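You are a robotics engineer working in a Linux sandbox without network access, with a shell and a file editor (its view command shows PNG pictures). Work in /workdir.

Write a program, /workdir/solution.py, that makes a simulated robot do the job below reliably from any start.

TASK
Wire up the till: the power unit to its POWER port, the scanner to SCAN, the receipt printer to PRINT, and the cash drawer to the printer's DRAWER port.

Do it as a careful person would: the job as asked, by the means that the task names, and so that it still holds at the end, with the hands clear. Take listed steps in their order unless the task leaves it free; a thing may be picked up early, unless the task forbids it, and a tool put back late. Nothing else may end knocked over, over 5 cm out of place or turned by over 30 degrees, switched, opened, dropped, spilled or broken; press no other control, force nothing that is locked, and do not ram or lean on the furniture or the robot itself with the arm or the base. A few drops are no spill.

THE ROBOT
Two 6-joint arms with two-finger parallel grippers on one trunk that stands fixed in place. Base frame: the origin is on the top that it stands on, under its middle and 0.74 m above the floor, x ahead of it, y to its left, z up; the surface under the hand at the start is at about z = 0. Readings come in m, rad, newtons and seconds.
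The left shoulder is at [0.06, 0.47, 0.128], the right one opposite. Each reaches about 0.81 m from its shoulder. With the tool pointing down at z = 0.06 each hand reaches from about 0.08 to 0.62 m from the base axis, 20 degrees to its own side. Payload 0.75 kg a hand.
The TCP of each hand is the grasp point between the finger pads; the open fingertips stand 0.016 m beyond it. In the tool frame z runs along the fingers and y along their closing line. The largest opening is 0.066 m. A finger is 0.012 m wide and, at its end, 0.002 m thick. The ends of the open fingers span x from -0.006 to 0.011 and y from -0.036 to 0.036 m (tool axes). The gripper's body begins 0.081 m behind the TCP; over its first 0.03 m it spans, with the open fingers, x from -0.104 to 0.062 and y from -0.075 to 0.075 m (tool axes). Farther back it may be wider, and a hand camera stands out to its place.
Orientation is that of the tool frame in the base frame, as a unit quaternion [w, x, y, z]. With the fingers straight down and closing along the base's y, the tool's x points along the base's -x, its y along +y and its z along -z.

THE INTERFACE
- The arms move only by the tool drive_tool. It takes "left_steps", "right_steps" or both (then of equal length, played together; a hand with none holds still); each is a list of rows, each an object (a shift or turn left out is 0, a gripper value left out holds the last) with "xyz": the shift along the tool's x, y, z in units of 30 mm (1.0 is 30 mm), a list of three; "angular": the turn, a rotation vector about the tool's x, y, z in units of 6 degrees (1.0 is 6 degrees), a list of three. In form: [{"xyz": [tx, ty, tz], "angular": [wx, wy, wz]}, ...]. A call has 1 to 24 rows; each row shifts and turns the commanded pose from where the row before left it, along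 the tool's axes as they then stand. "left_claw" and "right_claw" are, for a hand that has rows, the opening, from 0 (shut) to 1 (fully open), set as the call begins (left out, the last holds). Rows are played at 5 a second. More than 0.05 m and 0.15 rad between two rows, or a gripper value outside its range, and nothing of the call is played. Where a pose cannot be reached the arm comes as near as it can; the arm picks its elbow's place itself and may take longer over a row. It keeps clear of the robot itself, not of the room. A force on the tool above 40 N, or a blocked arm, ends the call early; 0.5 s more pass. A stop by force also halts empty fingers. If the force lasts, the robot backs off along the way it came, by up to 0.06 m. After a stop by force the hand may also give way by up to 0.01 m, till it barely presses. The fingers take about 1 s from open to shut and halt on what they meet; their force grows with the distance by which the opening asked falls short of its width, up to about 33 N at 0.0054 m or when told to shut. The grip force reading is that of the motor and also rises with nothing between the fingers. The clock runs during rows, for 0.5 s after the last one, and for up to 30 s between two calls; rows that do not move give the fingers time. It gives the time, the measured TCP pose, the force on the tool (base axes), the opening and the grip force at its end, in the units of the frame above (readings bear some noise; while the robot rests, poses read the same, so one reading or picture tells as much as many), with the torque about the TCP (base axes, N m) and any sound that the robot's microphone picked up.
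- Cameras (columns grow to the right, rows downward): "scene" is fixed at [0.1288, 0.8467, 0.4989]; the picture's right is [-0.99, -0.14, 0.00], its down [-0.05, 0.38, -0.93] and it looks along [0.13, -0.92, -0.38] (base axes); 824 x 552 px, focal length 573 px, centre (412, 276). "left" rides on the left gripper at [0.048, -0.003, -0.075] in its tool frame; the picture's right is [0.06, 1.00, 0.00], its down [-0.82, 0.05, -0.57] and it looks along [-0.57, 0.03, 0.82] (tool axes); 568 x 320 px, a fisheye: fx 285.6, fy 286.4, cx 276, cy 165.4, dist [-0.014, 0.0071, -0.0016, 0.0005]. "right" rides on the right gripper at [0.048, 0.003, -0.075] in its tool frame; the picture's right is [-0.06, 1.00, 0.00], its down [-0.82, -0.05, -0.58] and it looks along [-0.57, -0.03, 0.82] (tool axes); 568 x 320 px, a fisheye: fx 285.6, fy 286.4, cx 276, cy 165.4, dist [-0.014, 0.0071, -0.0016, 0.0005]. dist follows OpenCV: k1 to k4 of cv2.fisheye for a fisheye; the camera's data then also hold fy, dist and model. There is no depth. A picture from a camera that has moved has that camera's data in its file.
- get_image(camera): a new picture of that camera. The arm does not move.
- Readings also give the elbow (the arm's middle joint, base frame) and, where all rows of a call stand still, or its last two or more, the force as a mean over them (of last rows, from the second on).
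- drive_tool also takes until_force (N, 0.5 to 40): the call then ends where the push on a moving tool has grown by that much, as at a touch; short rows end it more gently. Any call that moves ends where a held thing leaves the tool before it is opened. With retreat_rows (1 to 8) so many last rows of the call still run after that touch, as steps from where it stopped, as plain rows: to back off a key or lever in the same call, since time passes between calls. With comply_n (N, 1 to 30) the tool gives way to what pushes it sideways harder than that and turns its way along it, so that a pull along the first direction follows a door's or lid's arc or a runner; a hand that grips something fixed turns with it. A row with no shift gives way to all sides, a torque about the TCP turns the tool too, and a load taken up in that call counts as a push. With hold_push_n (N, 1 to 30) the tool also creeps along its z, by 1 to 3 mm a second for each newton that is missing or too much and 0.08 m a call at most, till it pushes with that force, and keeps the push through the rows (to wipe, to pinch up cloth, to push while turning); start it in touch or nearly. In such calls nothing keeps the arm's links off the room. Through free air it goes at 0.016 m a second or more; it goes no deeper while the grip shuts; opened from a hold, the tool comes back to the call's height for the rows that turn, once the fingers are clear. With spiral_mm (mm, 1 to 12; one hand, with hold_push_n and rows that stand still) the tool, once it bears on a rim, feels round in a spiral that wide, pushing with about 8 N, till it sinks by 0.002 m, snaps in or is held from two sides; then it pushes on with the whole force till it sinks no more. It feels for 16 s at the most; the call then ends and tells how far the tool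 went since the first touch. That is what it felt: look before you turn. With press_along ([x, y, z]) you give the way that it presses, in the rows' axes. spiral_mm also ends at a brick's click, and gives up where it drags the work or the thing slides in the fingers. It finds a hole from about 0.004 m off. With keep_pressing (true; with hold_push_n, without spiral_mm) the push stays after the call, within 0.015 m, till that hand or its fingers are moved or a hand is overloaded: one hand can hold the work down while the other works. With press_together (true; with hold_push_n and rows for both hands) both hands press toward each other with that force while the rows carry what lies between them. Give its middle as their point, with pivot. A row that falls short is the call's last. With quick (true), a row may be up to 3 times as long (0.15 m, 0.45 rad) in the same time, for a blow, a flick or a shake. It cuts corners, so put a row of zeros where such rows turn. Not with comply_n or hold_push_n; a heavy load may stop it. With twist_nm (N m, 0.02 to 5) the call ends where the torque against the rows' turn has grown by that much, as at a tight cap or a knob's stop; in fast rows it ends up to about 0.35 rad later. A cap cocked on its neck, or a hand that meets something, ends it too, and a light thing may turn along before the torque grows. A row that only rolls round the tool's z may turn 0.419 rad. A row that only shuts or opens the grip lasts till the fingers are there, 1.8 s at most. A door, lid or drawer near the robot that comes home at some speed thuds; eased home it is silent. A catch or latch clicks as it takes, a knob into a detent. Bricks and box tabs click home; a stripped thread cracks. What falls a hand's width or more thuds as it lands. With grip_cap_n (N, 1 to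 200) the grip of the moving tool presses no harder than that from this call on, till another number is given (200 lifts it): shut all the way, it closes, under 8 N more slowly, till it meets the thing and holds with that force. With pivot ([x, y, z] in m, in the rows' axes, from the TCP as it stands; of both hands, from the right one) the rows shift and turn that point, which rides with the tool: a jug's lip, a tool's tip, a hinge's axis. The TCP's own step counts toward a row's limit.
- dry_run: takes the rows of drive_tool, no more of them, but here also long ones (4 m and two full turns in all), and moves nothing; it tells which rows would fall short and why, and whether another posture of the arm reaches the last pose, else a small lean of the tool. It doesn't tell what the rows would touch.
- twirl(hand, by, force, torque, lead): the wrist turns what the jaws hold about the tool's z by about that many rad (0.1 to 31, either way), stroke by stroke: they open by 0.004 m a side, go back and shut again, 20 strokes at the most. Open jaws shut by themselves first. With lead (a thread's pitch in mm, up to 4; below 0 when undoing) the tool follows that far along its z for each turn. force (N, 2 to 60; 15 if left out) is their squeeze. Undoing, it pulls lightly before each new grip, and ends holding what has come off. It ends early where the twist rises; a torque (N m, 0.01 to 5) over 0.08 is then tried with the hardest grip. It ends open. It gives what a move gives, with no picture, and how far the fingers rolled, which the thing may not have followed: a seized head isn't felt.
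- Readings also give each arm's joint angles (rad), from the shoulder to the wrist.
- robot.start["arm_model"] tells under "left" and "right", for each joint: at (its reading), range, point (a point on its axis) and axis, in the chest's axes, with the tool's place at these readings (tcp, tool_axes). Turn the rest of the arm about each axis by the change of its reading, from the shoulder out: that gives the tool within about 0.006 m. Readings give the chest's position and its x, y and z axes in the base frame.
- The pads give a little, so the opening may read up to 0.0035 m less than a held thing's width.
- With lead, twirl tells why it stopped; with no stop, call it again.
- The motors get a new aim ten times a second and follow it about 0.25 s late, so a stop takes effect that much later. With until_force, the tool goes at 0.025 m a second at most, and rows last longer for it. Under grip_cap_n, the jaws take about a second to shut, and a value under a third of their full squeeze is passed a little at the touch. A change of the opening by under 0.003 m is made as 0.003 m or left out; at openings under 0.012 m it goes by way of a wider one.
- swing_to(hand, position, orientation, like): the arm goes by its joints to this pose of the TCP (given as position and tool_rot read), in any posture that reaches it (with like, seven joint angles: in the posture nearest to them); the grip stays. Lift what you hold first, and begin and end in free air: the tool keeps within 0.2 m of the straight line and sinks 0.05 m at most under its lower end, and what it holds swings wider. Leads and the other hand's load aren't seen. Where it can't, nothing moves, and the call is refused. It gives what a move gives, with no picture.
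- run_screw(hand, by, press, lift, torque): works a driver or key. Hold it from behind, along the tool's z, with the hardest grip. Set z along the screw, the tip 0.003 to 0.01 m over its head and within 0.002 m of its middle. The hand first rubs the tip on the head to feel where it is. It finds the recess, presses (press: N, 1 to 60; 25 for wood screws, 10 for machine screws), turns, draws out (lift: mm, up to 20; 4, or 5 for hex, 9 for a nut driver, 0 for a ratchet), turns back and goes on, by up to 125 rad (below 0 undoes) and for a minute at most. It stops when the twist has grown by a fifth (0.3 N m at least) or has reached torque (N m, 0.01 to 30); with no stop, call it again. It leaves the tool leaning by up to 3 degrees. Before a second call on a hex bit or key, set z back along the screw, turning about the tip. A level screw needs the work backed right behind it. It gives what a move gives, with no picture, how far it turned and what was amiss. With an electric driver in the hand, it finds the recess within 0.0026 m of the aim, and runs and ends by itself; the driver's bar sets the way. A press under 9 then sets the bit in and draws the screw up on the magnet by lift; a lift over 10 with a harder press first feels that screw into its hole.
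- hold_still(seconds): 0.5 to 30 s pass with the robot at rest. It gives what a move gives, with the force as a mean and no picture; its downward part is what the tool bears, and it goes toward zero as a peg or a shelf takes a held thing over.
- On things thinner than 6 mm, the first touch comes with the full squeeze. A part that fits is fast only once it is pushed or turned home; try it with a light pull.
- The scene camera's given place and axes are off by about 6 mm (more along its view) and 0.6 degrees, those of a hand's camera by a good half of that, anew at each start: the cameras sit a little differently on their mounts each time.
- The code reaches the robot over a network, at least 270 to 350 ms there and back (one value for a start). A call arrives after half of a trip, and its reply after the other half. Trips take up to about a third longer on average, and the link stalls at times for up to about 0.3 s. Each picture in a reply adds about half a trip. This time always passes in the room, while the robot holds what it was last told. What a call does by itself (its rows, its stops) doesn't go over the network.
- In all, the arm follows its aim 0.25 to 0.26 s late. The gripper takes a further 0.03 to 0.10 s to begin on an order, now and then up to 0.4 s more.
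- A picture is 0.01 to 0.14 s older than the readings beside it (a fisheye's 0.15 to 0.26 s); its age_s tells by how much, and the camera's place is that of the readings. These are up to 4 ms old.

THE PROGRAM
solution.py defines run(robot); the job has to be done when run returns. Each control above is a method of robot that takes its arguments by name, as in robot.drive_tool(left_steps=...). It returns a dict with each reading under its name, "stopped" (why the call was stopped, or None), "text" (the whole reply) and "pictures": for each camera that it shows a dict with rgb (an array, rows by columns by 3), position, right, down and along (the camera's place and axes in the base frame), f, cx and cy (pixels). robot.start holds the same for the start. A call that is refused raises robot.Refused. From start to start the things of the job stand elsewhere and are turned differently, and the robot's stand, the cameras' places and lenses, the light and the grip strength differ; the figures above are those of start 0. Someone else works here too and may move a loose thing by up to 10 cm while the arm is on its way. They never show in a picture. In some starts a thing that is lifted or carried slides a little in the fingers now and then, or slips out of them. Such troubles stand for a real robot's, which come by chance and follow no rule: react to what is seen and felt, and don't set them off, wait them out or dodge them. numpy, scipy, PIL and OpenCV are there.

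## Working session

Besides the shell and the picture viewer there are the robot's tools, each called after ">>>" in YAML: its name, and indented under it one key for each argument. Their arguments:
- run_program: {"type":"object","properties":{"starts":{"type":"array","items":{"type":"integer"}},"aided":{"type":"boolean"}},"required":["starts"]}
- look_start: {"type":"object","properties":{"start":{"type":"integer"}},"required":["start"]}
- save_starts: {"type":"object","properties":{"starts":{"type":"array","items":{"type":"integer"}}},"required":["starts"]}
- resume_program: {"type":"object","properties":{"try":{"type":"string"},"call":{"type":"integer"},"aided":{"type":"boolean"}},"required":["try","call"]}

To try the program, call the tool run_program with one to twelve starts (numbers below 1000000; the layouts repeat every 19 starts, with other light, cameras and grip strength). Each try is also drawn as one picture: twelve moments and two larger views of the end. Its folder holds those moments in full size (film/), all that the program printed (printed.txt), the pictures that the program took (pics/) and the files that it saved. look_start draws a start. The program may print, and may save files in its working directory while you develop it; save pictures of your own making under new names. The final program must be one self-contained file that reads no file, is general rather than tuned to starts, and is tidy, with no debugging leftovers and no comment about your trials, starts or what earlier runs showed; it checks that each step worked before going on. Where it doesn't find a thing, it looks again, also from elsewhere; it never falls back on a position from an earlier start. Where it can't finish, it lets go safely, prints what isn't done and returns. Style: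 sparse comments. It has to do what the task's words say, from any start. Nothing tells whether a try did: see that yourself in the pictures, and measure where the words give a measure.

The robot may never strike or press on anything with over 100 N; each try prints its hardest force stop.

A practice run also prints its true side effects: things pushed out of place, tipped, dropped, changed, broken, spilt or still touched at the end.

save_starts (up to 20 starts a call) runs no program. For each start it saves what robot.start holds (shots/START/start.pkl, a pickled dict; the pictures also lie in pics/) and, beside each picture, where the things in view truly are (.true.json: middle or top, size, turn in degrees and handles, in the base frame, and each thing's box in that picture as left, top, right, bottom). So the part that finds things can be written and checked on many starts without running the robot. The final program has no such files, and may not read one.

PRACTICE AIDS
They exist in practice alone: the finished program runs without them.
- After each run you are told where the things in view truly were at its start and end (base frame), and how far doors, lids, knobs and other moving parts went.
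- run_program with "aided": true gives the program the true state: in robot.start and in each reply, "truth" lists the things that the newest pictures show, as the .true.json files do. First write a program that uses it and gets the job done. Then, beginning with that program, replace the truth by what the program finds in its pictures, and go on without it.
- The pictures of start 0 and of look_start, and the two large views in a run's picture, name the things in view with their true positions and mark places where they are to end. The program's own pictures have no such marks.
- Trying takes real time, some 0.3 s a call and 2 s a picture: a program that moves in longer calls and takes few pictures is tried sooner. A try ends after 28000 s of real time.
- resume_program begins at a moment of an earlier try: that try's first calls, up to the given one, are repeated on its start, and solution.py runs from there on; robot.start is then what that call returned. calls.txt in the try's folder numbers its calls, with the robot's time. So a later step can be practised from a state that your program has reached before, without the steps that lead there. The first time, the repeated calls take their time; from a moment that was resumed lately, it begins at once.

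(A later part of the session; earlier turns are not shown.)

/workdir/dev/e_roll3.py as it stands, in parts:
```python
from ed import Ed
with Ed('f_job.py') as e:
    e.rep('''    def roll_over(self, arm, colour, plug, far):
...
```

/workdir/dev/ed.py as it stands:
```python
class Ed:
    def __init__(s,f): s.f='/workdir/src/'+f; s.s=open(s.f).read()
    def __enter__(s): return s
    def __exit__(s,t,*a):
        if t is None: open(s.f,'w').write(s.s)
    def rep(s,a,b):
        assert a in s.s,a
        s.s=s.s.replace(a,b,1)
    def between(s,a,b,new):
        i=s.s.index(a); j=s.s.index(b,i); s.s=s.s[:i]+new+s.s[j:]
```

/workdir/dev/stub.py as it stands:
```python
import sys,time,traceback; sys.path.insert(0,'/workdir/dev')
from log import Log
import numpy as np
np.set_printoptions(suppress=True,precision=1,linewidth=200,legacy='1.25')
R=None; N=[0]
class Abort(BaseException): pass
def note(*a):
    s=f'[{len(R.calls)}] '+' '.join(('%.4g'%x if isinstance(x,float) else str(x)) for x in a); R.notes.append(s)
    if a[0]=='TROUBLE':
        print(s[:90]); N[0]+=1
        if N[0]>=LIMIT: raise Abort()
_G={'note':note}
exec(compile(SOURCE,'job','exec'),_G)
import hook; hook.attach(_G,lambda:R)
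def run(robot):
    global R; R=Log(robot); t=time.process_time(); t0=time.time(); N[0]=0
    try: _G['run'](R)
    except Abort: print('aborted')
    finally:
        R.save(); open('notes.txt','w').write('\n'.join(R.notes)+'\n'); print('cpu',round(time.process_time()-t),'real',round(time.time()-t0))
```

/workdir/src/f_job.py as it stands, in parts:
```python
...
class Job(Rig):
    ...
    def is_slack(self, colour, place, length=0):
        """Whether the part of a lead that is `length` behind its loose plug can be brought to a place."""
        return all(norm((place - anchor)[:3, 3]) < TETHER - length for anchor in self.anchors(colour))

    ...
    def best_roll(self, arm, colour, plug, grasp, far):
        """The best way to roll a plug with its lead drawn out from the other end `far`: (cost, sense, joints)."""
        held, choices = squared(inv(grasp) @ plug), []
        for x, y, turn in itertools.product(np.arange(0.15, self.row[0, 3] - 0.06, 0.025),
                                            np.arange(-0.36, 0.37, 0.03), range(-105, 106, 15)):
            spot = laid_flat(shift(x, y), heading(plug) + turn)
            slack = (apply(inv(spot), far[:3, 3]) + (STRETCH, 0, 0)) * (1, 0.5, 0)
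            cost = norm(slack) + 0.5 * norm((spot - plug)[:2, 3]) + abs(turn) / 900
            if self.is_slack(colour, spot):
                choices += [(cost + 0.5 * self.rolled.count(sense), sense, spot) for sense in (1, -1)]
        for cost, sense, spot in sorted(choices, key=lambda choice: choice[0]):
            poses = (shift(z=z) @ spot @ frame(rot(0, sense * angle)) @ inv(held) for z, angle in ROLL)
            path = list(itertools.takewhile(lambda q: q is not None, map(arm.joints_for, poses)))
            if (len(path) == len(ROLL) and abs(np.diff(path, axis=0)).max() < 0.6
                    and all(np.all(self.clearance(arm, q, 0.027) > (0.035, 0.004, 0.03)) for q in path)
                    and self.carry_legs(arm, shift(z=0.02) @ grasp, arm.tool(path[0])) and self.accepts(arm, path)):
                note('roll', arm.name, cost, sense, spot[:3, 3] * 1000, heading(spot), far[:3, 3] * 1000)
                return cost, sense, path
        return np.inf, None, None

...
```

```bash
cd /workdir; cat src/e_rig.py; cat dev/final.py; cat dev/build.sh
```

```text
# ---------------------------------------------------------------- moving and looking
# What stands on the counter, in the row frame (mm): x from, x to, y from, y to, height.
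FURNITURE = np.array([
    (0, 130, 270, 350, 82), (0, 100, 153, 237, 80), (14, 90, 163, 227, 171),
    (0, 250, -110, 110, 78), (95, 250, -135, 135, 335),
    (0, 180, -275, -145, 96), (15, 160, -267, -153, 118), (0, 300, -498, -312, 92),
    (65, 400, 345, 700, 330), (-400, 400, 505, 800, 90), (-900, 900, -900, -670, 2000)]) / 1000
MAST = np.array([(0, 0, 0), (-0.27, 0, 0.5)])
PARKED = {'left': (0.23, 0.42, 0.24, -20), 'right': (0.30, -0.45, 0.22, 0)}
# Views of the faces for learning an arm's errors: row x and y, height, yaw, tilt, lean.
SURVEY = {
    'left': [(-0.10, -0.06, 0.08, -25, 25, 10), (-0.10, 0, 0.08, 25, 40, 0), (-0.12, 0, 0.10, 65, 25, 0),
             (-0.09, 0.195, 0.08, 15, 35, -15), (-0.07, 0.29, 0.08, 0, 22, 0), (-0.12, 0.15, 0.10, -65, 25, 0)],
    'right': [(-0.10, -0.03, 0.08, 25, 40, 0), (-0.12, -0.2, 0.10, 65, 25, 0), (-0.08, -0.177, 0.07, 0, 35, 15),
              (-0.06, -0.34, 0.07, 0, 35, 0), (-0.10, -0.243, 0.08, -20, 25, -15), (-0.12, -0.2, 0.10, -65, 25, 0)]}


class Trouble(Exception):
    """A step did not work."""


class Rig:
    """Both arms in front of the devices: safe moves, pictures, and calibration."""

    def __init__(self, robot):
        self.robot = robot
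        self.left, self.right = self.arms = Arm('left', robot.start), Arm('right', robot.start)
        self.row = shift(0.28, 0.075, PORT_HEIGHT)
        self.views = []
        self.whites = {}
        self.seated = {}
        self.snapped = False

    def other(self, arm):
        return self.left if arm is self.right else self.right

    def port(self, name):
        return self.row @ shift(y=PORTS[name][0] / 1000)

    def clearance(self, arm, q, gap):
        """The arm's distance from the furniture, the hand's height, and its distance from the robot's body."""
        centres, radii = arm.shape(q, gap)
        x, y, _ = apply(inv(self.row), centres).T[:, :, None]
        plugs = [np.array((-42, 0, PORTS[port][0] - 9, PORTS[port][0] + 9, 40)) / 1000 for port in self.seated]
        x0, x1, y0, y1, top = np.vstack([FURNITURE, *plugs]).T
        out = np.stack([np.maximum(x0 - x, x - x1), np.maximum(y0 - y, y - y1), centres[:, 2:] - top])
        room = (norm(np.maximum(out, 0), axis=0) + np.minimum(out.max(0), 0)).min(1) - radii
        hand = centres[radii == 0]
        base = norm(hand - np.minimum(arm.shoulder, hand * [0, 0, 1] + [9, 9, 0]), axis=1).min() - 0.085
        mast = norm(centres - np.outer(np.clip(centres @ MAST[1] / (MAST[1] @ MAST[1]), 0, 1), MAST[1]), axis=1) - radii
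        return np.array([room.min(), hand[:, 2].min(), min(base, mast.min() - 0.03)])

    def is_clear(self, arm, path, gap, room, floor):
        return path is not None and all(np.all(self.clearance(arm, q, gap) > (room, floor, 0)) for q in path)

    def accepts(self, arm, path):
        """Whether the robot itself would take this path; it is asked only near its own body."""
        if min(self.clearance(arm, q, OPEN)[2] for q in path) > 0.06:
            return True
        path = arm.swing(arm.aim, path[0]) + list(path)
        path = [path[round(i)] for i in np.linspace(len(path) - 1, 0, min(len(path), 24))[::-1]]
        try:
            return 'fall short' not in self.robot.dry_run(**{arm.name + '_steps': arm.rows(arm.aim, path)})['text']
        except self.robot.Refused:
            return False

    def play(self, arm, aims, gap=None, rest=1):
        """Sends the arm through these joint aims."""
        aims = [q for a, b in zip([arm.aim] + aims, aims) for q in arm.swing(a, b)] + [(aims or [arm.aim])[-1]] * rest
        for i in range(0, len(aims), 24):
            order = {arm.name + '_steps': arm.rows(arm.aim, aims[i:i + 24])}
            if gap is not None:
                order[arm.name + '_claw'] = gap / OPEN
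            try:
                reply = self.robot.drive_tool(**order)
            except self.robot.Refused as refusal:
                raise Trouble(f'a move was refused: {refusal}')
            self.snapped |= 'snap' in reply['text']
            band = arm.sticking()
            for q in aims[i:i + 24]:
                arm.slack, arm.aim = np.clip(arm.slack + q - arm.aim, -band, band), q
            for each in self.arms:
                each.read(reply)
            if reply['stopped'] or 'out of reach' in reply['text']:
                for each in self.arms if reply['stopped'] else [arm]:
                    each.aim, each.slack = each.q.copy(), np.zeros(6)
                raise Trouble(reply['stopped'] or 'a pose was out of reach')

    def glide(self, arm, goal, step=0.008):
        """A short straight move that allows for the joints' sticking."""
        path = arm.line(arm.tool(), goal, step)
        if path is None:
            raise Trouble('a pose was out of reach')
        change = path[-1] - arm.q
        loosen = (arm.sticking() * np.sign(change) - arm.slack) * np.clip(abs(change) / 0.012, 0, 1)
        self.play(arm, [arm.aim + loosen + q - arm.q for q in path])

    def creep(self, arm, step, run_up=0.0):
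        """Shifts the aim slowly; a run-up from behind first takes up the joints' sticking."""
        M = arm.forward(arm.aim)
        if run_up:
            poses = [shift(*step) @ shift(-run_up * part) @ M for part in (1, 1, 0.72, 0.5, 0.32, 0.18, 0.09, 0.04, 0)]
        else:
            poses = [shift(*step * part) @ M for part in (0.45, 0.75, 0.92, 1)]
        aims = [arm.inverse(P) for P in poses]
        if any(q is None for q in aims):
            raise Trouble('a pose was out of reach')
        self.play(arm, aims, rest=0)

    def route(self, arm, goal, gap=OPEN):
        """The legs of a free move to the tool pose `goal`, or None."""
        def escapes(q):
            found = [(0, [q])]
            for x, z in ((0, 0.05), (-0.05, 0.05), (0, 0.12), (-0.07, 0.12), (0, 0.2)):
                via = arm.joints_for(shift(x, 0, z) @ arm.tool(q))
                if via is not None and abs(via - q).max() < 1.5:
                    found.append((np.hypot(x, z), [q, via]))
            return found

        end = arm.joints_for(goal)
        if end is None or not self.is_clear(arm, [end], gap, 0.004, 0.005):
            return None
        least = np.minimum(self.clearance(arm, arm.aim, gap), self.clearance(arm, end, gap)) - 0.002
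        least = np.minimum(least, (0.018, 0.05, 0.01))
        hub = arm.joints_for(tool_pose(0.24, -0.14 * arm.side, 0.16, 30 * arm.side, 10))
        parked = arm.joints_for(tool_pose(*PARKED[arm.name]))
        middles = (0, []), (0.3, [hub]), (0.5, [parked]), (0.7, [parked, hub]), (0.7, [hub, parked])
        choices = [(a + b + c, up + middle + down[::-1])
                   for (a, up), (b, down), (c, middle) in itertools.product(escapes(arm.aim), escapes(end), middles)]
        asked = 0
        for _, stops in sorted(choices, key=lambda choice: choice[0]):
            legs = [arm.swing(a, b) for a, b in zip(stops, stops[1:])]
            if all(np.all(self.clearance(arm, q, gap) > least) for leg in legs for q in leg):
                if self.accepts(arm, sum(legs, [])):
                    return legs
                asked += 1
                if asked == 3:
                    break
        return None

    def travel(self, arm, goal, gap=OPEN):
        """Parks the other arm and makes a free move if there is a way."""
        self.park(self.other(arm))
        legs = self.route(arm, goal, gap)
        if legs is None:
            return False
        if arm.gap > gap + 0.002:
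            self.play(arm, [], gap, rest=3)
        for leg in legs:
            self.play(arm, leg, gap if leg is legs[-1] else None, rest=leg is legs[-1])
        if arm.gap < gap - 0.002:
            self.play(arm, [], gap, rest=3)
        return True

    def park(self, arm):
        goal = tool_pose(*PARKED[arm.name])
        if norm(arm.tool()[:3, 3] - goal[:3, 3]) > 0.04:
            for leg in self.route(arm, goal) or []:
                self.play(arm, leg, rest=0)

    def look(self, arm):
        pic = dict(self.robot.get_image(camera=arm.name)['pictures'][arm.name])
        q = arm.inverse(camera_pose(pic) @ inv(arm.mount))
        pic['q'] = arm.q if q is None else q
        pic['camera'] = arm.camera(pic['q'], arm.errors)
        pic['gray'] = pic['rgb'][..., :2].astype('f4').mean(-1)
        pic['free'] = 1 - finger_mask(pic, arm.camera_in_tool(), arm.gap)
        uv, seen = from_above(pic, np.arange(0.05, self.row[0, 3] - 0.01, 0.005), np.arange(-0.45, 0.45, 0.005), 0)
        counter = sample(pic['rgb'], uv)[seen].astype('f4')
        if len(counter) > 200:
            self.whites[arm] = np.median(counter[counter.sum(1) >= np.median(counter.sum(1))], 0)
        white = self.whites.get(arm, np.percentile(pic['rgb'], 85, axis=(0, 1)))
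        pic['balanced'] = blur(pic['rgb'] * (170 / white).astype('f4'), 0.6)
        return pic

    def learn(self, arm=None, pic=None, fit=None):
        """Adds a view of the faces, and fits the row's place and the arms' errors to all views."""
        if fit:
            spread = 2 * inv(fit[1] + np.diag(np.repeat([0.02, 0.06], 3) ** -2.0))
            spread += np.diag(np.repeat([0.0007, 0.003], 3) ** 2)
            self.views.append((arm, pic['q'], fit[0], np.linalg.cholesky(inv(spread)).T))

        def unpack(v):
            return frame(rot(2, v[3]), v[:3]), {self.left: v[4:16], self.right: v[16:]}

        def misses(v):
            row, errors = unpack(v)
            out = [weight @ to_vector(inv(row @ seen) @ a.camera(q, errors[a])) for a, q, seen, weight in self.views]
            out += [(errors[a][6:9] - a.eye) / 0.0007 for a in self.arms if a.eye is not None]
            out += [(v[2:4] - (PORT_HEIGHT, 0)) / (0.0005, 0.005), v[4:] / np.tile(ERROR_SPREAD, 2)]
            return np.concatenate(out)

        v = np.r_[self.row[:3, 3], np.radians(heading(self.row)), self.left.errors, self.right.errors]
        n = 6 * len(self.views)
        for turn in range(6):
            r, J = jacobian(misses, v)
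            w = np.ones(len(r))
            if turn > 1:
                w[:n] = np.repeat((1 + (r[:n].reshape(-1, 6) ** 2).sum(1) / 25) ** -0.5, 6)
            v = v - np.linalg.lstsq(J * w[:, None], r * w, rcond=None)[0]
        note('learn', (r[:n].reshape(-1, 6) ** 2).sum(1).round(), v[:4] * 1000)
        self.row, errors = unpack(v)
        for each in self.arms:
            each.errors = errors[each]

    def find_eye(self, arm, pics):
        """Measures where the camera sits against the open fingers, which stay dark in all pictures."""
        brightest = np.sort([pic['balanced'].mean(-1) for pic in pics], 0)[-2 if len(pics) > 5 else -1]
        points, tangents = [], []
        for side in (1, -1):
            corners = finger_outline(side, OPEN)
            for k, span in enumerate(((0.62, 0.97, 14), (0.15, 0.85, 8), (0.04, 0.3, 14))):
                points += list(corners[k] + np.outer(np.linspace(*span), corners[k + 1] - corners[k]))
                tangents += [side * (corners[k + 1] - corners[k])] * span[2]
        points, tangents = np.array(points), np.array(tangents)

        def outline(pic, M):
            return points, *with_normals(pic, M, points, tangents)

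        M, _, share = fit_outline(dict(pics[0], balanced=np.dstack([brightest] * 3)), inv(arm.mount),
                                  np.repeat((0.004, 0.002), 3), outline, 'black', (24, 12, 6, 3, 2))
        if share > 0.7:
            arm.eye = to_vector(inv(arm.mount) @ inv(M))[:3]
            self.learn()

    def calibrate(self, arm):
        """Finds the till with this arm's camera, then learns the arm's errors from several views."""
        for y, z, yaw in ((0.08, 0.14, 5), (0.02, 0.12, 0), (0.13, 0.12, 0), (0.05, 0.17, 15), (-0.05, 0.13, 10)):
            if self.travel(arm, tool_pose(0.2, y - 0.04 * arm.side, z, yaw * arm.side, 25)):
                pic = self.look(arm)
                fit = search_till(pic, pic['camera'])
                if fit and fit[2] >= 18:
                    break
        else:
            raise Trouble('the till was not found')
        self.learn(arm, pic, fit)
        pics = [pic]
        for x, y, z, *angles in SURVEY[arm.name]:
            if self.travel(arm, tool_pose(self.row[0, 3] + x, self.row[1, 3] + y, z, *angles)):
                pics.append(self.look(arm))
                fit = locate_camera(pics[-1], inv(self.row) @ pics[-1]['camera'], 20, (0.02, 0.06))
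                if fit and fit[2] >= 14:
                    self.learn(arm, pics[-1], fit)
        self.find_eye(arm, pics)


"""Builds the self-contained program from src, without the notes."""
import ast,glob,sys
src=''.join(open(f).read() for f in sorted(glob.glob('/workdir/src/?_*.py')))
lines=src.split('\n'); drop=set()
for n in ast.walk(ast.parse(src)):
    if isinstance(n,ast.Expr) and isinstance(n.value,ast.Call) and getattr(n.value.func,'id','')=='note':
        a=n.value.args
        if a and getattr(a[0],'value','')=='TROUBLE':
            lines[n.lineno-1]=' '*n.col_offset+"print(f'Setback: {trouble}')"
        else: drop|=set(range(n.lineno-1,n.end_lineno))
out='\n'.join(l for i,l in enumerate(lines) if i not in drop).rstrip('\n')+'\n'
compile(out,'solution','exec'); assert 'note(' not in out
open(sys.argv[1] if len(sys.argv)>1 else '/workdir/solution.py','w').write(out)
print(len(out.split('\n')),'lines; longest',max(map(len,out.split('\n'))))
cd /workdir; cat src/?_*.py > dev/job.py
python3 - <<Q
s=open('/workdir/dev/job.py').read(); compile(s,'job','exec')
open('/workdir/solution.py','w').write('LIMIT=${1:-4}\nSOURCE='+repr(s)+'\n'+open('/workdir/dev/stub.py').read())
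Q
```

```bash
cd /workdir/dev; cat > e_now.py <<'Q'
from ed import Ed
with Ed('f_job.py') as e:
    e.rep("""            if self.is_slack(colour, spot):
                choices +=""","""            if cost < 0.3 and self.is_slack(colour, spot):
                choices +=""")
Q
PYTHONPATH=. python3 e_now.py; grep -n "cost < 0.3" ../src/f_job.py; grep -h "^roll\| roll " ../runs/04[6-9]*/notes.txt ../runs/05*/notes.txt | cut -c1-160; sh build.sh 25
```

```text
576:            if cost < 0.3 and self.is_slack(colour, spot):
[59] roll right [260.  120.    7.5] 100.6 [ 335.6 -281.9    6.4]
[67] roll gap 0.0138
[187] roll left [ 260.  -100.     7.5] -92.53 [278.  306.2   7.6]
[195] roll gap 0.016
[279] roll left [ 280.  -140.     7.5] -84.26 [238.1 277.1   8.6]
[288] roll gap 0.0162
[17] roll left 0.6535 1 [275.  330.    7.5] -9.193 [314.1 -95.5   7.9]
[21] roll left 0.6434 1 [275.  330.    7.5] -7.776 [314.1 -95.5   7.9]
[60] roll left 0.6494 -1 [225.  210.    7.5] -19.81 [300.8 -15.9   7.3]
[65] roll left 0.5315 -1 [275.  210.    7.5] -5.088 [300.8 -15.9   7.3]
[235] roll left 0.09975 1 [225.  -60.    7.5] -113 [371.  271.1  31.8]
[239] roll left 0.1145 1 [250.  -60.    7.5] -108.2 [371.  271.1  31.8]
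[273] roll left 0.4831 -1 [150.  -30.    7.5] -54.12 [371.  271.1  31.8]
[277] roll left 0.4744 -1 [150.  -30.    7.5] -55.51 [371.  271.1  31.8]
[409] roll left 0.6154 1 [200.  -60.    7.5] -115.7 [371.  271.1  31.8]
[414] roll right 1.242 -1 [275.  120.    7.5] 109.3 [371.  271.1  31.8]
[420] roll left 0.6158 1 [200.  -60.    7.5] -115.5 [371.  271.1  31.8]
[516] roll left 0.9338 -1 [150.  -30.    7.5] -60.06 [371.  271.1  31.8]
[526] roll left 0.9669 -1 [150.   30.    7.5] -63.09 [371.  271.1  31.8]
[73] roll left 0.5844 1 [300.  330.    7.5] -4.489 [372.3  76.1  31.8]
[79] roll left 0.5653 1 [275.  360.    7.5] 0.9354 [372.3  76.1  31.8]
[140] roll left 0.5965 -1 [ 150.  -210.     7.5] -82.07 [372.3  76.1  31.8]
[144] roll left 0.6702 -1 [250.  180.    7.5] -14.6 [372.3  76.1  31.8]
[195] roll left 0.8504 1 [ 200.  -120.     7.5] -120.1 [372.3  76.1  31.8]
[200] roll left 0.8563 1 [ 225.  -120.     7.5] -110.8 [372.3  76.1  31.8]
[517] roll left 0.6946 -1 [ 200.  -150.     7.5] -32.94 [ 297.3 -248.1    6.3]
[525] roll right 0.2071 -1 [275.  120.    7.5] 102.1 [ 297.3 -248.1    6.3]
[525] roll right 0.4596 -1 [ 325.  -300.     7.5] 15.97 [181.   14.5   6.4]
[531] roll right 0.1695 -1 [275.  150.    7.5] 88.25 [ 297.3 -248.1    6.3]
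```

>>> run_program:
  starts: [227,246,265,284,303,322,341,360]

```text
start 227: the program ran to its end; ended at 827 s after 464 calls; force stops 0; side effects: none; picture: runs/057_start227/film.png
truly, at the start (base frame, m): red lead middle [0.307, 0.089, 0.004]; red plug middle [0.287, 0.311, 0.008], turned -6.0 degrees; red plug middle [0.354, -0.129, 0.008], turned -176.0 degrees; yellow lead middle [0.361, -0.259, 0.003]; yellow plug middle [0.358, -0.033, 0.008], turned 1.0 degrees; yellow plug middle [0.364, -0.485, 0.008], turned -179.0 degrees; blue lead middle [0.324, 0.097, 0.003]; blue plug middle [0.347, 0.317, 0.008], turned 0.0 degrees; blue plug middle [0.31, -0.124, 0.008], turned -171.0 degrees; black lead middle [0.321, -0.13, 0.004]; black plug middle [0.346, 0.093, 0.008], turned -6.0 degrees; black plug middle [0.294, -0.353, 0.008], turned 172.0 degrees
truly, at the end (base frame, m): red lead middle [0.267, 0.249, 0.015]; red plug middle [0.367, 0.385, 0.032], turned -89.0 degrees; red plug middle [0.367, 0.145, 0.032], turned -90.0 degrees; yellow lead middle [0.251, -0.245, 0.014]; yellow plug middle [0.368, -0.168, 0.033], turned -90.0 degrees; yellow plug middle [0.369, -0.3, 0.032], turned -90.0 degrees; blue lead middle [0.256, 0.164, 0.015]; blue plug middle [0.367, 0.27, 0.032], turned -90.0 degrees; blue plug middle [0.367, 0.075, 0.032], turned -90.0 degrees; black lead middle [0.249, -0.045, 0.017]; black plug middle [0.367, 0.005, 0.032], turned 89.0 degrees; black plug middle [0.367, -0.102, 0.032], turned 90.0 degrees
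All four leads are plugged in.
cpu 59 real 1283

start 246: the program ran to its end; ended at 802 s after 439 calls; force stops 0; side effects: none; picture: runs/057_start246/film.png
truly, at the start (base frame, m): red lead middle [0.307, 0.089, 0.004]; red plug middle [0.287, 0.311, 0.008], turned -6.0 degrees; red plug middle [0.354, -0.129, 0.008], turned -176.0 degrees; yellow lead middle [0.361, -0.259, 0.003]; yellow plug middle [0.358, -0.033, 0.008], turned 1.0 degrees; yellow plug middle [0.364, -0.485, 0.008], turned -179.0 degrees; blue lead middle [0.324, 0.097, 0.003]; blue plug middle [0.347, 0.317, 0.008], turned 0.0 degrees; blue plug middle [0.31, -0.124, 0.008], turned -171.0 degrees; black lead middle [0.321, -0.13, 0.004]; black plug middle [0.346, 0.093, 0.008], turned -6.0 degrees; black plug middle [0.294, -0.353, 0.008], turned 172.0 degrees
truly, at the end (base frame, m): red lead middle [0.263, 0.256, 0.015]; red plug middle [0.367, 0.385, 0.032], turned -90.0 degrees; red plug middle [0.367, 0.145, 0.032], turned -90.0 degrees; yellow lead middle [0.251, -0.246, 0.016]; yellow plug middle [0.369, -0.168, 0.032], turned -90.0 degrees; yellow plug middle [0.369, -0.3, 0.032], turned -89.0 degrees; blue lead middle [0.256, 0.162, 0.016]; blue plug middle [0.367, 0.27, 0.032], turned -90.0 degrees; blue plug middle [0.366, 0.075, 0.033], turned -88.0 degrees; black lead middle [0.252, -0.055, 0.015]; black plug middle [0.367, 0.005, 0.032], turned -91.0 degrees; black plug middle [0.367, -0.102, 0.032], turned -89.0 degrees
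[80] TROUBLE the fingers did not get down
All four leads are plugged in.
cpu 58 real 1202

start 265: the program ran to its end; ended at 819 s after 460 calls; force stops 0; side effects: none; picture: runs/057_start265/film.png
truly, at the start (base frame, m): red lead middle [0.307, 0.089, 0.004]; red plug middle [0.287, 0.311, 0.008], turned -6.0 degrees; red plug middle [0.354, -0.129, 0.008], turned -176.0 degrees; yellow lead middle [0.361, -0.259, 0.003]; yellow plug middle [0.358, -0.033, 0.008], turned 1.0 degrees; yellow plug middle [0.364, -0.485, 0.008], turned -179.0 degrees; blue lead middle [0.324, 0.097, 0.003]; blue plug middle [0.347, 0.317, 0.008], turned 0.0 degrees; blue plug middle [0.31, -0.124, 0.008], turned -171.0 degrees; black lead middle [0.321, -0.13, 0.004]; black plug middle [0.346, 0.093, 0.008], turned -6.0 degrees; black plug middle [0.294, -0.353, 0.008], turned 172.0 degrees
truly, at the end (base frame, m): red lead middle [0.263, 0.256, 0.015]; red plug middle [0.367, 0.385, 0.032], turned -90.0 degrees; red plug middle [0.367, 0.145, 0.032], turned -90.0 degrees; yellow lead middle [0.251, -0.232, 0.014]; yellow plug middle [0.369, -0.168, 0.032], turned -90.0 degrees; yellow plug middle [0.369, -0.3, 0.032], turned -90.0 degrees; blue lead middle [0.255, 0.168, 0.015]; blue plug middle [0.367, 0.27, 0.032], turned -89.0 degrees; blue plug middle [0.366, 0.074, 0.033], turned -88.0 degrees; black lead middle [0.264, -0.086, 0.014]; black plug middle [0.366, 0.005, 0.032], turned -90.0 degrees; black plug middle [0.367, -0.102, 0.032], turned -89.0 degrees; front fence middle [0.338, 0.594, 0.029], turned 0.0 degrees; price ticket middle [0.213, 0.66, 0.03], turned -90.0 degrees; price ticket middle [0.263, 0.66, 0.03], turned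 -90.0 degrees; lane divider middle [0.368, 0.642, 0.038], turned -90.0 degrees
[84] TROUBLE the fingers do not hold the plug alone and squarely
All four leads are plugged in.
cpu 58 real 1254

start 284: the program ran to its end; ended at 804 s after 436 calls; force stops 0; side effects: none; picture: runs/057_start284/film.png
truly, at the start (base frame, m): red lead middle [0.307, 0.089, 0.004]; red plug middle [0.287, 0.311, 0.008], turned -6.0 degrees; red plug middle [0.354, -0.129, 0.008], turned -176.0 degrees; yellow lead middle [0.361, -0.259, 0.003]; yellow plug middle [0.358, -0.033, 0.008], turned 1.0 degrees; yellow plug middle [0.364, -0.485, 0.008], turned -179.0 degrees; blue lead middle [0.324, 0.097, 0.003]; blue plug middle [0.347, 0.317, 0.008], turned 0.0 degrees; blue plug middle [0.31, -0.124, 0.008], turned -171.0 degrees; black lead middle [0.321, -0.13, 0.004]; black plug middle [0.346, 0.093, 0.008], turned -6.0 degrees; black plug middle [0.294, -0.353, 0.008], turned 172.0 degrees
truly, at the end (base frame, m): red lead middle [0.264, 0.256, 0.015]; red plug middle [0.367, 0.385, 0.032], turned -90.0 degrees; red plug middle [0.367, 0.145, 0.032], turned -90.0 degrees; yellow lead middle [0.251, -0.235, 0.013]; yellow plug middle [0.369, -0.168, 0.033], turned -90.0 degrees; yellow plug middle [0.369, -0.3, 0.032], turned -90.0 degrees; blue lead middle [0.256, 0.164, 0.016]; blue plug middle [0.367, 0.27, 0.032], turned -90.0 degrees; blue plug middle [0.366, 0.075, 0.033], turned -88.0 degrees; black lead middle [0.268, -0.088, 0.014]; black plug middle [0.367, 0.005, 0.032], turned -90.0 degrees; black plug middle [0.367, -0.103, 0.032], turned -89.0 degrees
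All four leads are plugged in.
cpu 56 real 1202

start 303: the program ran to its end; ended at 771 s after 438 calls; force stops 0; side effects: none; picture: runs/057_start303/film.png
truly, at the start (base frame, m): red lead middle [0.307, 0.089, 0.004]; red plug middle [0.287, 0.311, 0.008], turned -6.0 degrees; red plug middle [0.354, -0.129, 0.008], turned -176.0 degrees; yellow lead middle [0.361, -0.259, 0.003]; yellow plug middle [0.358, -0.033, 0.008], turned 1.0 degrees; yellow plug middle [0.364, -0.485, 0.008], turned -179.0 degrees; blue lead middle [0.324, 0.097, 0.003]; blue plug middle [0.347, 0.317, 0.008], turned 0.0 degrees; blue plug middle [0.31, -0.124, 0.008], turned -171.0 degrees; black lead middle [0.321, -0.13, 0.004]; black plug middle [0.346, 0.093, 0.008], turned -6.0 degrees; black plug middle [0.294, -0.353, 0.008], turned 172.0 degrees
truly, at the end (base frame, m): red lead middle [0.263, 0.255, 0.015]; red plug middle [0.366, 0.385, 0.032], turned -90.0 degrees; red plug middle [0.367, 0.145, 0.032], turned -90.0 degrees; yellow lead middle [0.251, -0.235, 0.013]; yellow plug middle [0.368, -0.168, 0.032], turned -90.0 degrees; yellow plug middle [0.369, -0.3, 0.032], turned -89.0 degrees; blue lead middle [0.256, 0.165, 0.015]; blue plug middle [0.367, 0.27, 0.032], turned -90.0 degrees; blue plug middle [0.366, 0.075, 0.033], turned -88.0 degrees; black lead middle [0.269, -0.088, 0.014]; black plug middle [0.367, 0.005, 0.032], turned -90.0 degrees; black plug middle [0.367, -0.102, 0.032], turned -89.0 degrees
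[77] TROUBLE the fingers did not get down
All four leads are plugged in.
cpu 58 real 1161

start 322: the program ran to its end; ended at 3908 s after 1216 calls; force stops 0; side effects: none; picture: runs/057_start322/film.png
truly, at the start (base frame, m): red lead middle [0.307, 0.089, 0.004]; red plug middle [0.287, 0.311, 0.008], turned -6.0 degrees; red plug middle [0.354, -0.129, 0.008], turned -176.0 degrees; yellow lead middle [0.361, -0.259, 0.003]; yellow plug middle [0.358, -0.033, 0.008], turned 1.0 degrees; yellow plug middle [0.364, -0.485, 0.008], turned -179.0 degrees; blue lead middle [0.324, 0.097, 0.003]; blue plug middle [0.347, 0.317, 0.008], turned 0.0 degrees; blue plug middle [0.31, -0.124, 0.008], turned -171.0 degrees; black lead middle [0.321, -0.13, 0.004]; black plug middle [0.346, 0.093, 0.008], turned -6.0 degrees; black plug middle [0.294, -0.353, 0.008], turned 172.0 degrees
truly, at the end (base frame, m): red lead middle [0.27, 0.248, 0.015]; red plug middle [0.367, 0.385, 0.032], turned -90.0 degrees; red plug middle [0.367, 0.144, 0.032], turned -89.0 degrees; yellow lead middle [0.251, -0.243, 0.015]; yellow plug middle [0.369, -0.168, 0.032], turned -90.0 degrees; blue lead middle [0.257, 0.16, 0.014]; blue plug middle [0.367, 0.27, 0.032], turned -90.0 degrees; blue plug middle [0.367, 0.075, 0.032], turned -90.0 degrees; black lead middle [0.191, -0.059, 0.011]; black plug middle [0.197, -0.036, 0.009], turned 52.0 degrees; black plug middle [0.366, 0.004, 0.031], turned -86.0 degrees
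[286] TROUBLE the plug lies on its side and cannot be rolled
[342] TROUBLE the plug lies on its side and cannot be rolled
[545] TROUBLE no plug is home in PRINTER
[576] TROUBLE the plug is not where it was seen
[588] TROUBLE the plug is not where it was seen
[628] TROUBLE the plug is not where it was seen
[646] TROUBLE the plug is not where it was seen
[664] TROUBLE the plug is not where it was seen
[682] TROUBLE the plug is not where it was seen
[707] TROUBLE the plug is not where it was seen
[803] TROUBLE the plug is not where it was seen
[821] TROUBLE the plug is not where it was seen
[917] TROUBLE the plug is not where it was seen
[936] TROUBLE the plug is not where it was seen
[961] TROUBLE the plug is not where it was seen
[1006] TROUBLE the plug is not where it was seen
[1016] TROUBLE no plug is home in PRINT
[1016] TROUBLE no plug is home in DRAWER
[1016] TROUBLE no plug is home in LOCK
[1055] TROUBLE the plug is not where it was seen
[1088] TROUBLE the plug is not where it was seen
[1120] TROUBLE the plug is not where it was seen
[1152] TROUBLE the plug is not where it was seen
[1177] TROUBLE the plug is not where it was seen
[1216] TROUBLE the plug is not where it was seen
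aborted
cpu 2100 real 5470

start 341: the program ran to its end; ended at 825 s after 464 calls; force stops 0; side effects: none; picture: runs/057_start341/film.png
truly, at the start (base frame, m): red lead middle [0.306, 0.09, 0.004]; red plug middle [0.287, 0.311, 0.008], turned -6.0 degrees; red plug middle [0.354, -0.129, 0.008], turned -176.0 degrees; yellow lead middle [0.361, -0.259, 0.003]; yellow plug middle [0.358, -0.033, 0.008], turned 1.0 degrees; yellow plug middle [0.364, -0.485, 0.008], turned -179.0 degrees; blue lead middle [0.324, 0.097, 0.003]; blue plug middle [0.347, 0.317, 0.008], turned 0.0 degrees; blue plug middle [0.31, -0.124, 0.008], turned -171.0 degrees; black lead middle [0.321, -0.13, 0.004]; black plug middle [0.346, 0.093, 0.008], turned -6.0 degrees; black plug middle [0.295, -0.353, 0.008], turned 172.0 degrees
truly, at the end (base frame, m): red lead middle [0.263, 0.256, 0.015]; red plug middle [0.367, 0.385, 0.032], turned -90.0 degrees; red plug middle [0.367, 0.145, 0.032], turned -90.0 degrees; yellow lead middle [0.252, -0.248, 0.013]; yellow plug middle [0.369, -0.168, 0.031], turned -90.0 degrees; yellow plug middle [0.369, -0.3, 0.032], turned -90.0 degrees; blue lead middle [0.255, 0.165, 0.015]; blue plug middle [0.367, 0.27, 0.032], turned -88.0 degrees; blue plug middle [0.366, 0.075, 0.033], turned -88.0 degrees; black lead middle [0.252, -0.051, 0.014]; black plug middle [0.367, 0.005, 0.032], turned -91.0 degrees; black plug middle [0.367, -0.102, 0.032], turned -89.0 degrees
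[78] TROUBLE the fingers did not get down
All four leads are plugged in.
cpu 61 real 1250

start 360: the program ran to its end; ended at 1197 s after 654 calls; force stops 12, the hardest at 44 N; side effects: none; picture: runs/057_start360/film.png
truly, at the start (base frame, m): red lead middle [0.307, 0.089, 0.004]; red plug middle [0.287, 0.311, 0.008], turned -6.0 degrees; red plug middle [0.354, -0.129, 0.008], turned -176.0 degrees; yellow lead middle [0.361, -0.259, 0.003]; yellow plug middle [0.358, -0.033, 0.008], turned 1.0 degrees; yellow plug middle [0.364, -0.485, 0.008], turned -179.0 degrees; blue lead middle [0.324, 0.097, 0.003]; blue plug middle [0.347, 0.317, 0.008], turned 0.0 degrees; blue plug middle [0.31, -0.124, 0.008], turned -171.0 degrees; black lead middle [0.321, -0.13, 0.004]; black plug middle [0.346, 0.093, 0.008], turned -6.0 degrees; black plug middle [0.294, -0.353, 0.008], turned 172.0 degrees
truly, at the end (base frame, m): red lead middle [0.263, 0.256, 0.015]; red plug middle [0.367, 0.385, 0.032], turned -90.0 degrees; red plug middle [0.367, 0.145, 0.032], turned -90.0 degrees; yellow lead middle [0.252, -0.233, 0.014]; yellow plug middle [0.369, -0.168, 0.032], turned -90.0 degrees; yellow plug middle [0.369, -0.3, 0.032], turned -90.0 degrees; blue lead middle [0.255, 0.171, 0.014]; blue plug middle [0.367, 0.27, 0.032], turned -89.0 degrees; blue plug middle [0.367, 0.075, 0.033], turned -90.0 degrees; black lead middle [0.267, -0.084, 0.015]; black plug middle [0.366, 0.006, 0.032], turned -92.0 degrees; black plug middle [0.367, -0.102, 0.032], turned -89.0 degrees
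[79] TROUBLE the fingers did not get down
[156] TROUBLE the fingers do not hold the plug alone and squarely
[168] TROUBLE stopped in row 6 (left hand): the force on the tool passed its limit at 40 N
[178] TROUBLE stopped in row 6 (left hand): the force on the tool passed its limit at 40 N
[188] TROUBLE stopped in row 5 (left hand): the force on the tool passed its limit at 44 N
[198] TROUBLE stopped in row 6 (left hand): the arm was blocked (hand on something outside
[208] TROUBLE stopped in row 6 (left hand): the force on the tool passed its limit at 44 N
[218] TROUBLE stopped in row 6 (left hand): the arm was blocked (hand on something outside
[228] TROUBLE stopped in row 6 (left hand): the arm was blocked (hand on something outside
[238] TROUBLE stopped in row 6 (left hand): the force on the tool passed its limit at 42 N
[248] TROUBLE stopped in row 6 (left hand): the force on the tool passed its limit at 40 N
[258] TROUBLE stopped in row 6 (left hand): the force on the tool passed its limit at 41 N
[268] TROUBLE stopped in row 6 (left hand): the arm was blocked (hand on something outside
[278] TROUBLE stopped in row 6 (left hand): the force on the tool passed its limit at 40 N
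[288] TROUBLE stopped in row 6 (left hand): the force on the tool passed its limit at 40 N
[298] TROUBLE stopped in row 6 (left hand): the force on the tool passed its limit at 44 N
[308] TROUBLE stopped in row 6 (left hand): the force on the tool passed its limit at 40 N
[318] TROUBLE stopped in row 6 (left hand): the arm was blocked (hand on something outside
[328] TROUBLE stopped in row 6 (left hand): the force on the tool passed its limit at 40 N
[500] TROUBLE the fingers do not hold the plug alone and squarely
All four leads are plugged in.
cpu 124 real 1547
```

```bash
cd /workdir/dev; awk -F'[][]' '$2>=140 && $2<=200' ../runs/057_start360/notes.txt | cut -c1-220; awk -F'[][]' '$2>=318 && $2<=360' ../runs/057_start360/notes.txt | cut -c1-220
```

```text
[141] options [(7.5, 'l', [0.35, 0.32], 88, 'SCANNER'), (17.2, 'r', [0.35, 0.32], 88, 'SCANNER'), (10.5, 'l', [0.315, -0.124], -81, 'SCAN'), (11.3, 'r', [0.315, -0.124], -81, 'SCAN')]
[146] grasp blue SCANNER left [348.9 320.    5. ] 88.07 4.031 [ 76.1  32.  -16. ]
[150] hover [  0.2  -1.5   1.3 -28.9   5.5  -1.7] 0.8788
[153] descent [-0.8 -0.9  0.2] [ 0.4 -1.7  3.4]
[154] gap 0.0168
[156] held 0.0164 [ 1.9  0.6 -1.2 42.2 30.2 -3.1] 36
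[156] hold 36 0 0.0164 0.002362
[156] TROUBLE the fingers do not hold the plug alone and squarely
[161] options [(10.4, 'l', [0.353, 0.321], 76, 'SCANNER'), (17.3, 'r', [0.353, 0.321], 76, 'SCANNER'), (10.5, 'l', [0.316, -0.125], -81, 'SCAN'), (11.3, 'r', [0.316, -0.125], -81, 'SCAN')]
[166] grasp blue SCANNER left [351.3 321.    4.6] 75.97 6.414 [64. 40. -8.]
[166] snag 0
[166] pinch 2 0.1 [336.5 222.6   2. ] 80.97 [81. 10.  0.]
[168] TROUBLE stopped in row 6 (left hand): the force on the tool passed its limit at 40 N (the readings are from after the stop); the commanded pose is now the measured one
[171] options [(10.3, 'l', [0.353, 0.321], 76, 'SCANNER'), (17.3, 'r', [0.353, 0.321], 76, 'SCANNER'), (10.5, 'l', [0.315, -0.124], -81, 'SCAN'), (11.3, 'r', [0.315, -0.124], -81, 'SCAN')]
[176] grasp blue SCANNER left [351.5 321.4   4.4] 76.06 6.369 [64.1 40.  -8. ]
[176] snag 0
[176] pinch 2 0.1 [336.  222.9   2. ] 81.06 [81.1 10.   0. ]
[178] TROUBLE stopped in row 6 (left hand): the force on the tool passed its limit at 40 N (the readings are from after the stop); the commanded pose is now the measured one
[181] options [(9.7, 'l', [0.353, 0.322], 75, 'SCANNER'), (17.3, 'r', [0.353, 0.322], 75, 'SCANNER'), (10.5, 'l', [0.315, -0.124], -81, 'SCAN'), (11.3, 'r', [0.315, -0.124], -81, 'SCAN')]
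[186] grasp blue SCANNER left [351.7 321.1   4.7] 75.6 6.377 [63.6 40.  -8. ]
[186] snag 0
[186] pinch 2 0.1 [336.3 222.6   2. ] 85.6 [85.6 10.   0. ]
[188] TROUBLE stopped in row 5 (left hand): the force on the tool passed its limit at 44 N (the readings are from after the stop); the commanded pose is now the measured one
[191] options [(10.3, 'l', [0.353, 0.322], 76, 'SCANNER'), (17.3, 'r', [0.353, 0.322], 76, 'SCANNER'), (10.5, 'l', [0.315, -0.124], -81, 'SCAN'), (11.3, 'r', [0.315, -0.124], -81, 'SCAN')]
[196] grasp blue SCANNER left [351.3 321.3   4.3] 76.02 6.417 [64. 40. -8.]
[196] snag 0
[196] pinch 2 0.1 [336.6 222.9   2. ] 81.02 [81. 10.  0.]
[198] TROUBLE stopped in row 6 (left hand): the arm was blocked (hand on something outside); the commanded pose is now the measured one
[318] TROUBLE stopped in row 6 (left hand): the arm was blocked (hand on something outside); the commanded pose is now the measured one
[321] options [(9.7, 'l', [0.353, 0.321], 76, 'SCANNER'), (17.3, 'r', [0.353, 0.321], 76, 'SCANNER'), (10.5, 'l', [0.315, -0.125], -81, 'SCAN'), (11.3, 'r', [0.315, -0.125], -81, 'SCAN')]
[326] grasp blue SCANNER left [351.6 321.    4.8] 75.62 6.346 [63.6 40.  -8. ]
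[326] snag 0
[326] pinch 2 0.1 [336.2 222.5   2. ] 85.62 [85.6 10.   0. ]
[328] TROUBLE stopped in row 6 (left hand): the force on the tool passed its limit at 40 N (the readings are from after the stop); the commanded pose is now the measured one
[331] options [(7.9, 'l', [0.346, 0.103], 88, 'PRINT'), (8.3, 'r', [0.346, 0.103], 88, 'PRINT'), (20.9, 'l', [0.302, -0.347], -97, 'PRINTER'), (10.6, 'r', [0.302, -0.347], -97, 'PRINTER')]
[336] grasp black PRINT left [346.6 102.    6.1] 87.88 4.341 [87.9 32.  -8. ]
[339] hover [  1.9  -0.4  -0.3 -13.3 -33.8  -7.7] 1
[342] descent [-0.  -0.3  0.4] [ 4.1 -7.9 -0.9]
[343] gap 0.016
[345] held 0.016 [-0.   0.6 -0.1  5.9  6.6 -0.3] 38
[345] hold 38 0 0.016 0.0005715
[350] held 0.016 [ 0.2 -0.1 -0.2  4.8 -2.1 -0.1] 35
[350] face [ 0.1  0.6  0.5  3.3 -0.6  0.8] 22
[350] tip [-21.8  -1.    2.8   3.4  -6.   -6.1]
[352] held 0.016 [-0.1 -0.1  0.1  4.6 -0.8 -0.1] 32
[352] face [-0.  -0.   0.2  0.7 -0.8  0.7] 23
[352] tip [-12.9  -0.2  -0.3   8.6  -5.7  -6.1]
[354] held 0.016 [ 0.3  0.1 -0.2  1.4  2.2 -0.2] 20
[354] face [ 0.3  0.   0.3  0.  -1.3  0.8] 19
[354] tip [-5.  -0.2 -0.9  0.7  5.3  2.7]
[355] tip [-0.7 -0.8  0.3 -2.7  5.5 -0.3]
[356] tip [-1.7 -0.  -0.9  1.2  7.3  0.8]
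[357] press 0 [4.3 0.2 0. ] [-3.4  6.8  0.9] False
[358] press 6 [ 6.2  0.1 -0.1] [-6.9  3.2  0.7] False
[359] press 11 [ 6.5 -0.1 -0.2] [-15.6   4.7  -0.8] False
[360] press 16 [ 6.6 -0.1 -0.2] [-22.8   5.8   0.1] False
```

```bash
cd /workdir/dev; grep -E "SIDE|roll|TROUBLE|grasp|hold |pull |aside" ../runs/057_start322/notes.txt | cut -c1-170 | head -90
```

```text
[38] grasp red OUT left [287.6 313.    6.2] 84.64 0.01909 [84.6 32.   0. ]
[47] hold 30 0 0.0158 0.001073
[75] grasp red POWER left [335.5  -9.4   6.1] -77.62 2.955 [-77.6  28.    0. ]
[85] hold 37 0 0.0158 0.0007246
[112] grasp blue SCANNER left [346.3 322.7   5.1] 75.73 2.005 [63.7 32.  -8. ]
[122] hold 34 0 0.016 0.000506
[147] grasp blue SCAN left [ 308.9 -120.3    8. ] -90.21 5.336 [-90.2  32.    8. ]
[156] hold 32 0 0.0162 0.0005727
[190] grasp black PRINT left [307.9 198.7   6.6] 83.52 1.395 [83.5 24.   0. ]
[194] pull [187.8  64.6   7.5] 48.14
[222] grasp black PRINTER right [ 252.9 -211.5    6.1] -81.81 0 [-81.8  32.    0. ]
[232] hold 32 0 0.0158 0.0006954
[271] grasp black PRINT right [210.3 -43.8   7.3] 7.773 1.988 [ 7.8 32.   0. ]
[279] SIDE
[286] TROUBLE the plug lies on its side and cannot be rolled
[296] grasp black PRINT right [213.1 -47.5   7.2] 7.588 6.362 [ 7.6 32.   0. ]
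[298] pull [163.3 -52.    7.5] 5.093
[327] grasp black PRINT right [202.9 -53.6   7. ] 12.21 6.036 [12.2 32.   0. ]
[335] SIDE
[342] TROUBLE the plug lies on its side and cannot be rolled
[352] grasp black PRINT right [205.5 -56.2   6.9] 11.4 10.46 [23.4 32.   0. ]
[355] pull [155.9 -62.5   7.5] 7.24
[373] grasp black PRINT left [299.6 -78.1   6.2] -4.675 0.02661 [-4.7 32.   0. ]
[382] hold 33 0 0.0158 0.0006337
[416] grasp yellow LOCK right [ 373.5 -481.     4.9] -89.11 6.673 [-101.1   16.     8. ]
[419] pull [ 312.3 -447.     7.5] -29.11
[438] grasp yellow LOCK right [ 263.2 -464.     3.8] -113.7 1.719 [-113.7   32.     0. ]
[448] hold 30 5.767e-05 0.0158 0.0007503
[477] grasp yellow DRAWER right [364.2   9.3   6.8] 51.64 inf None
[479] pull [308.4 -61.3   7.5] 51.64
[496] grasp yellow DRAWER right [319.3 -74.2   4.2] 27.85 0.4007 [27.8 32.   0. ]
[506] hold 33 0 0.0158 0.000588
[545] TROUBLE no plug is home in PRINTER
[557] grasp black PRINTER right [191.6 -11.6   7.8] 48.97 2.803 [49. 32.  0.]
[565] SIDE
[576] TROUBLE the plug is not where it was seen
[588] TROUBLE the plug is not where it was seen
[628] TROUBLE the plug is not where it was seen
[646] TROUBLE the plug is not where it was seen
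[664] TROUBLE the plug is not where it was seen
[682] TROUBLE the plug is not where it was seen
[707] TROUBLE the plug is not where it was seen
[738] grasp black PRINTER left [194.9  -9.6   7.7] 44.24 30.13 [20.2 40.  16. ]
[740] pull [159.1 -44.5   7.5] 44.24
[772] grasp black PRINTER left [196.3 -23.2   7.7] 48.45 inf None
[774] pull [160.5 -58.1   7.5] 44.28
[803] TROUBLE the plug is not where it was seen
[821] TROUBLE the plug is not where it was seen
[844] grasp black PRINTER left [193.1  20.    7.1] 36.41 13.63 [ 60.4  40.  -16. ]
[847] pull [152.2  -8.8   7.5] 35.16
[885] grasp black PRINTER left [191.3   3.1   7.5] 39.29 36.05 [15.3 40.  16. ]
[890] pull [158.2 -34.3   7.5] 48.57
[917] TROUBLE the plug is not where it was seen
[936] TROUBLE the plug is not where it was seen
[961] TROUBLE the plug is not where it was seen
[979] grasp black PRINTER left [198.4 -26.8   6.1] 47.91 inf None
[981] pull [164.1 -63.2   7.5] 46.66
[1006] TROUBLE the plug is not where it was seen
[1016] TROUBLE no plug is home in PRINT
[1016] TROUBLE no plug is home in DRAWER
[1016] TROUBLE no plug is home in LOCK
[1055] TROUBLE the plug is not where it was seen
[1088] TROUBLE the plug is not where it was seen
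[1120] TROUBLE the plug is not where it was seen
[1152] TROUBLE the plug is not where it was seen
[1177] TROUBLE the plug is not where it was seen
[1216] TROUBLE the plug is not where it was seen
```

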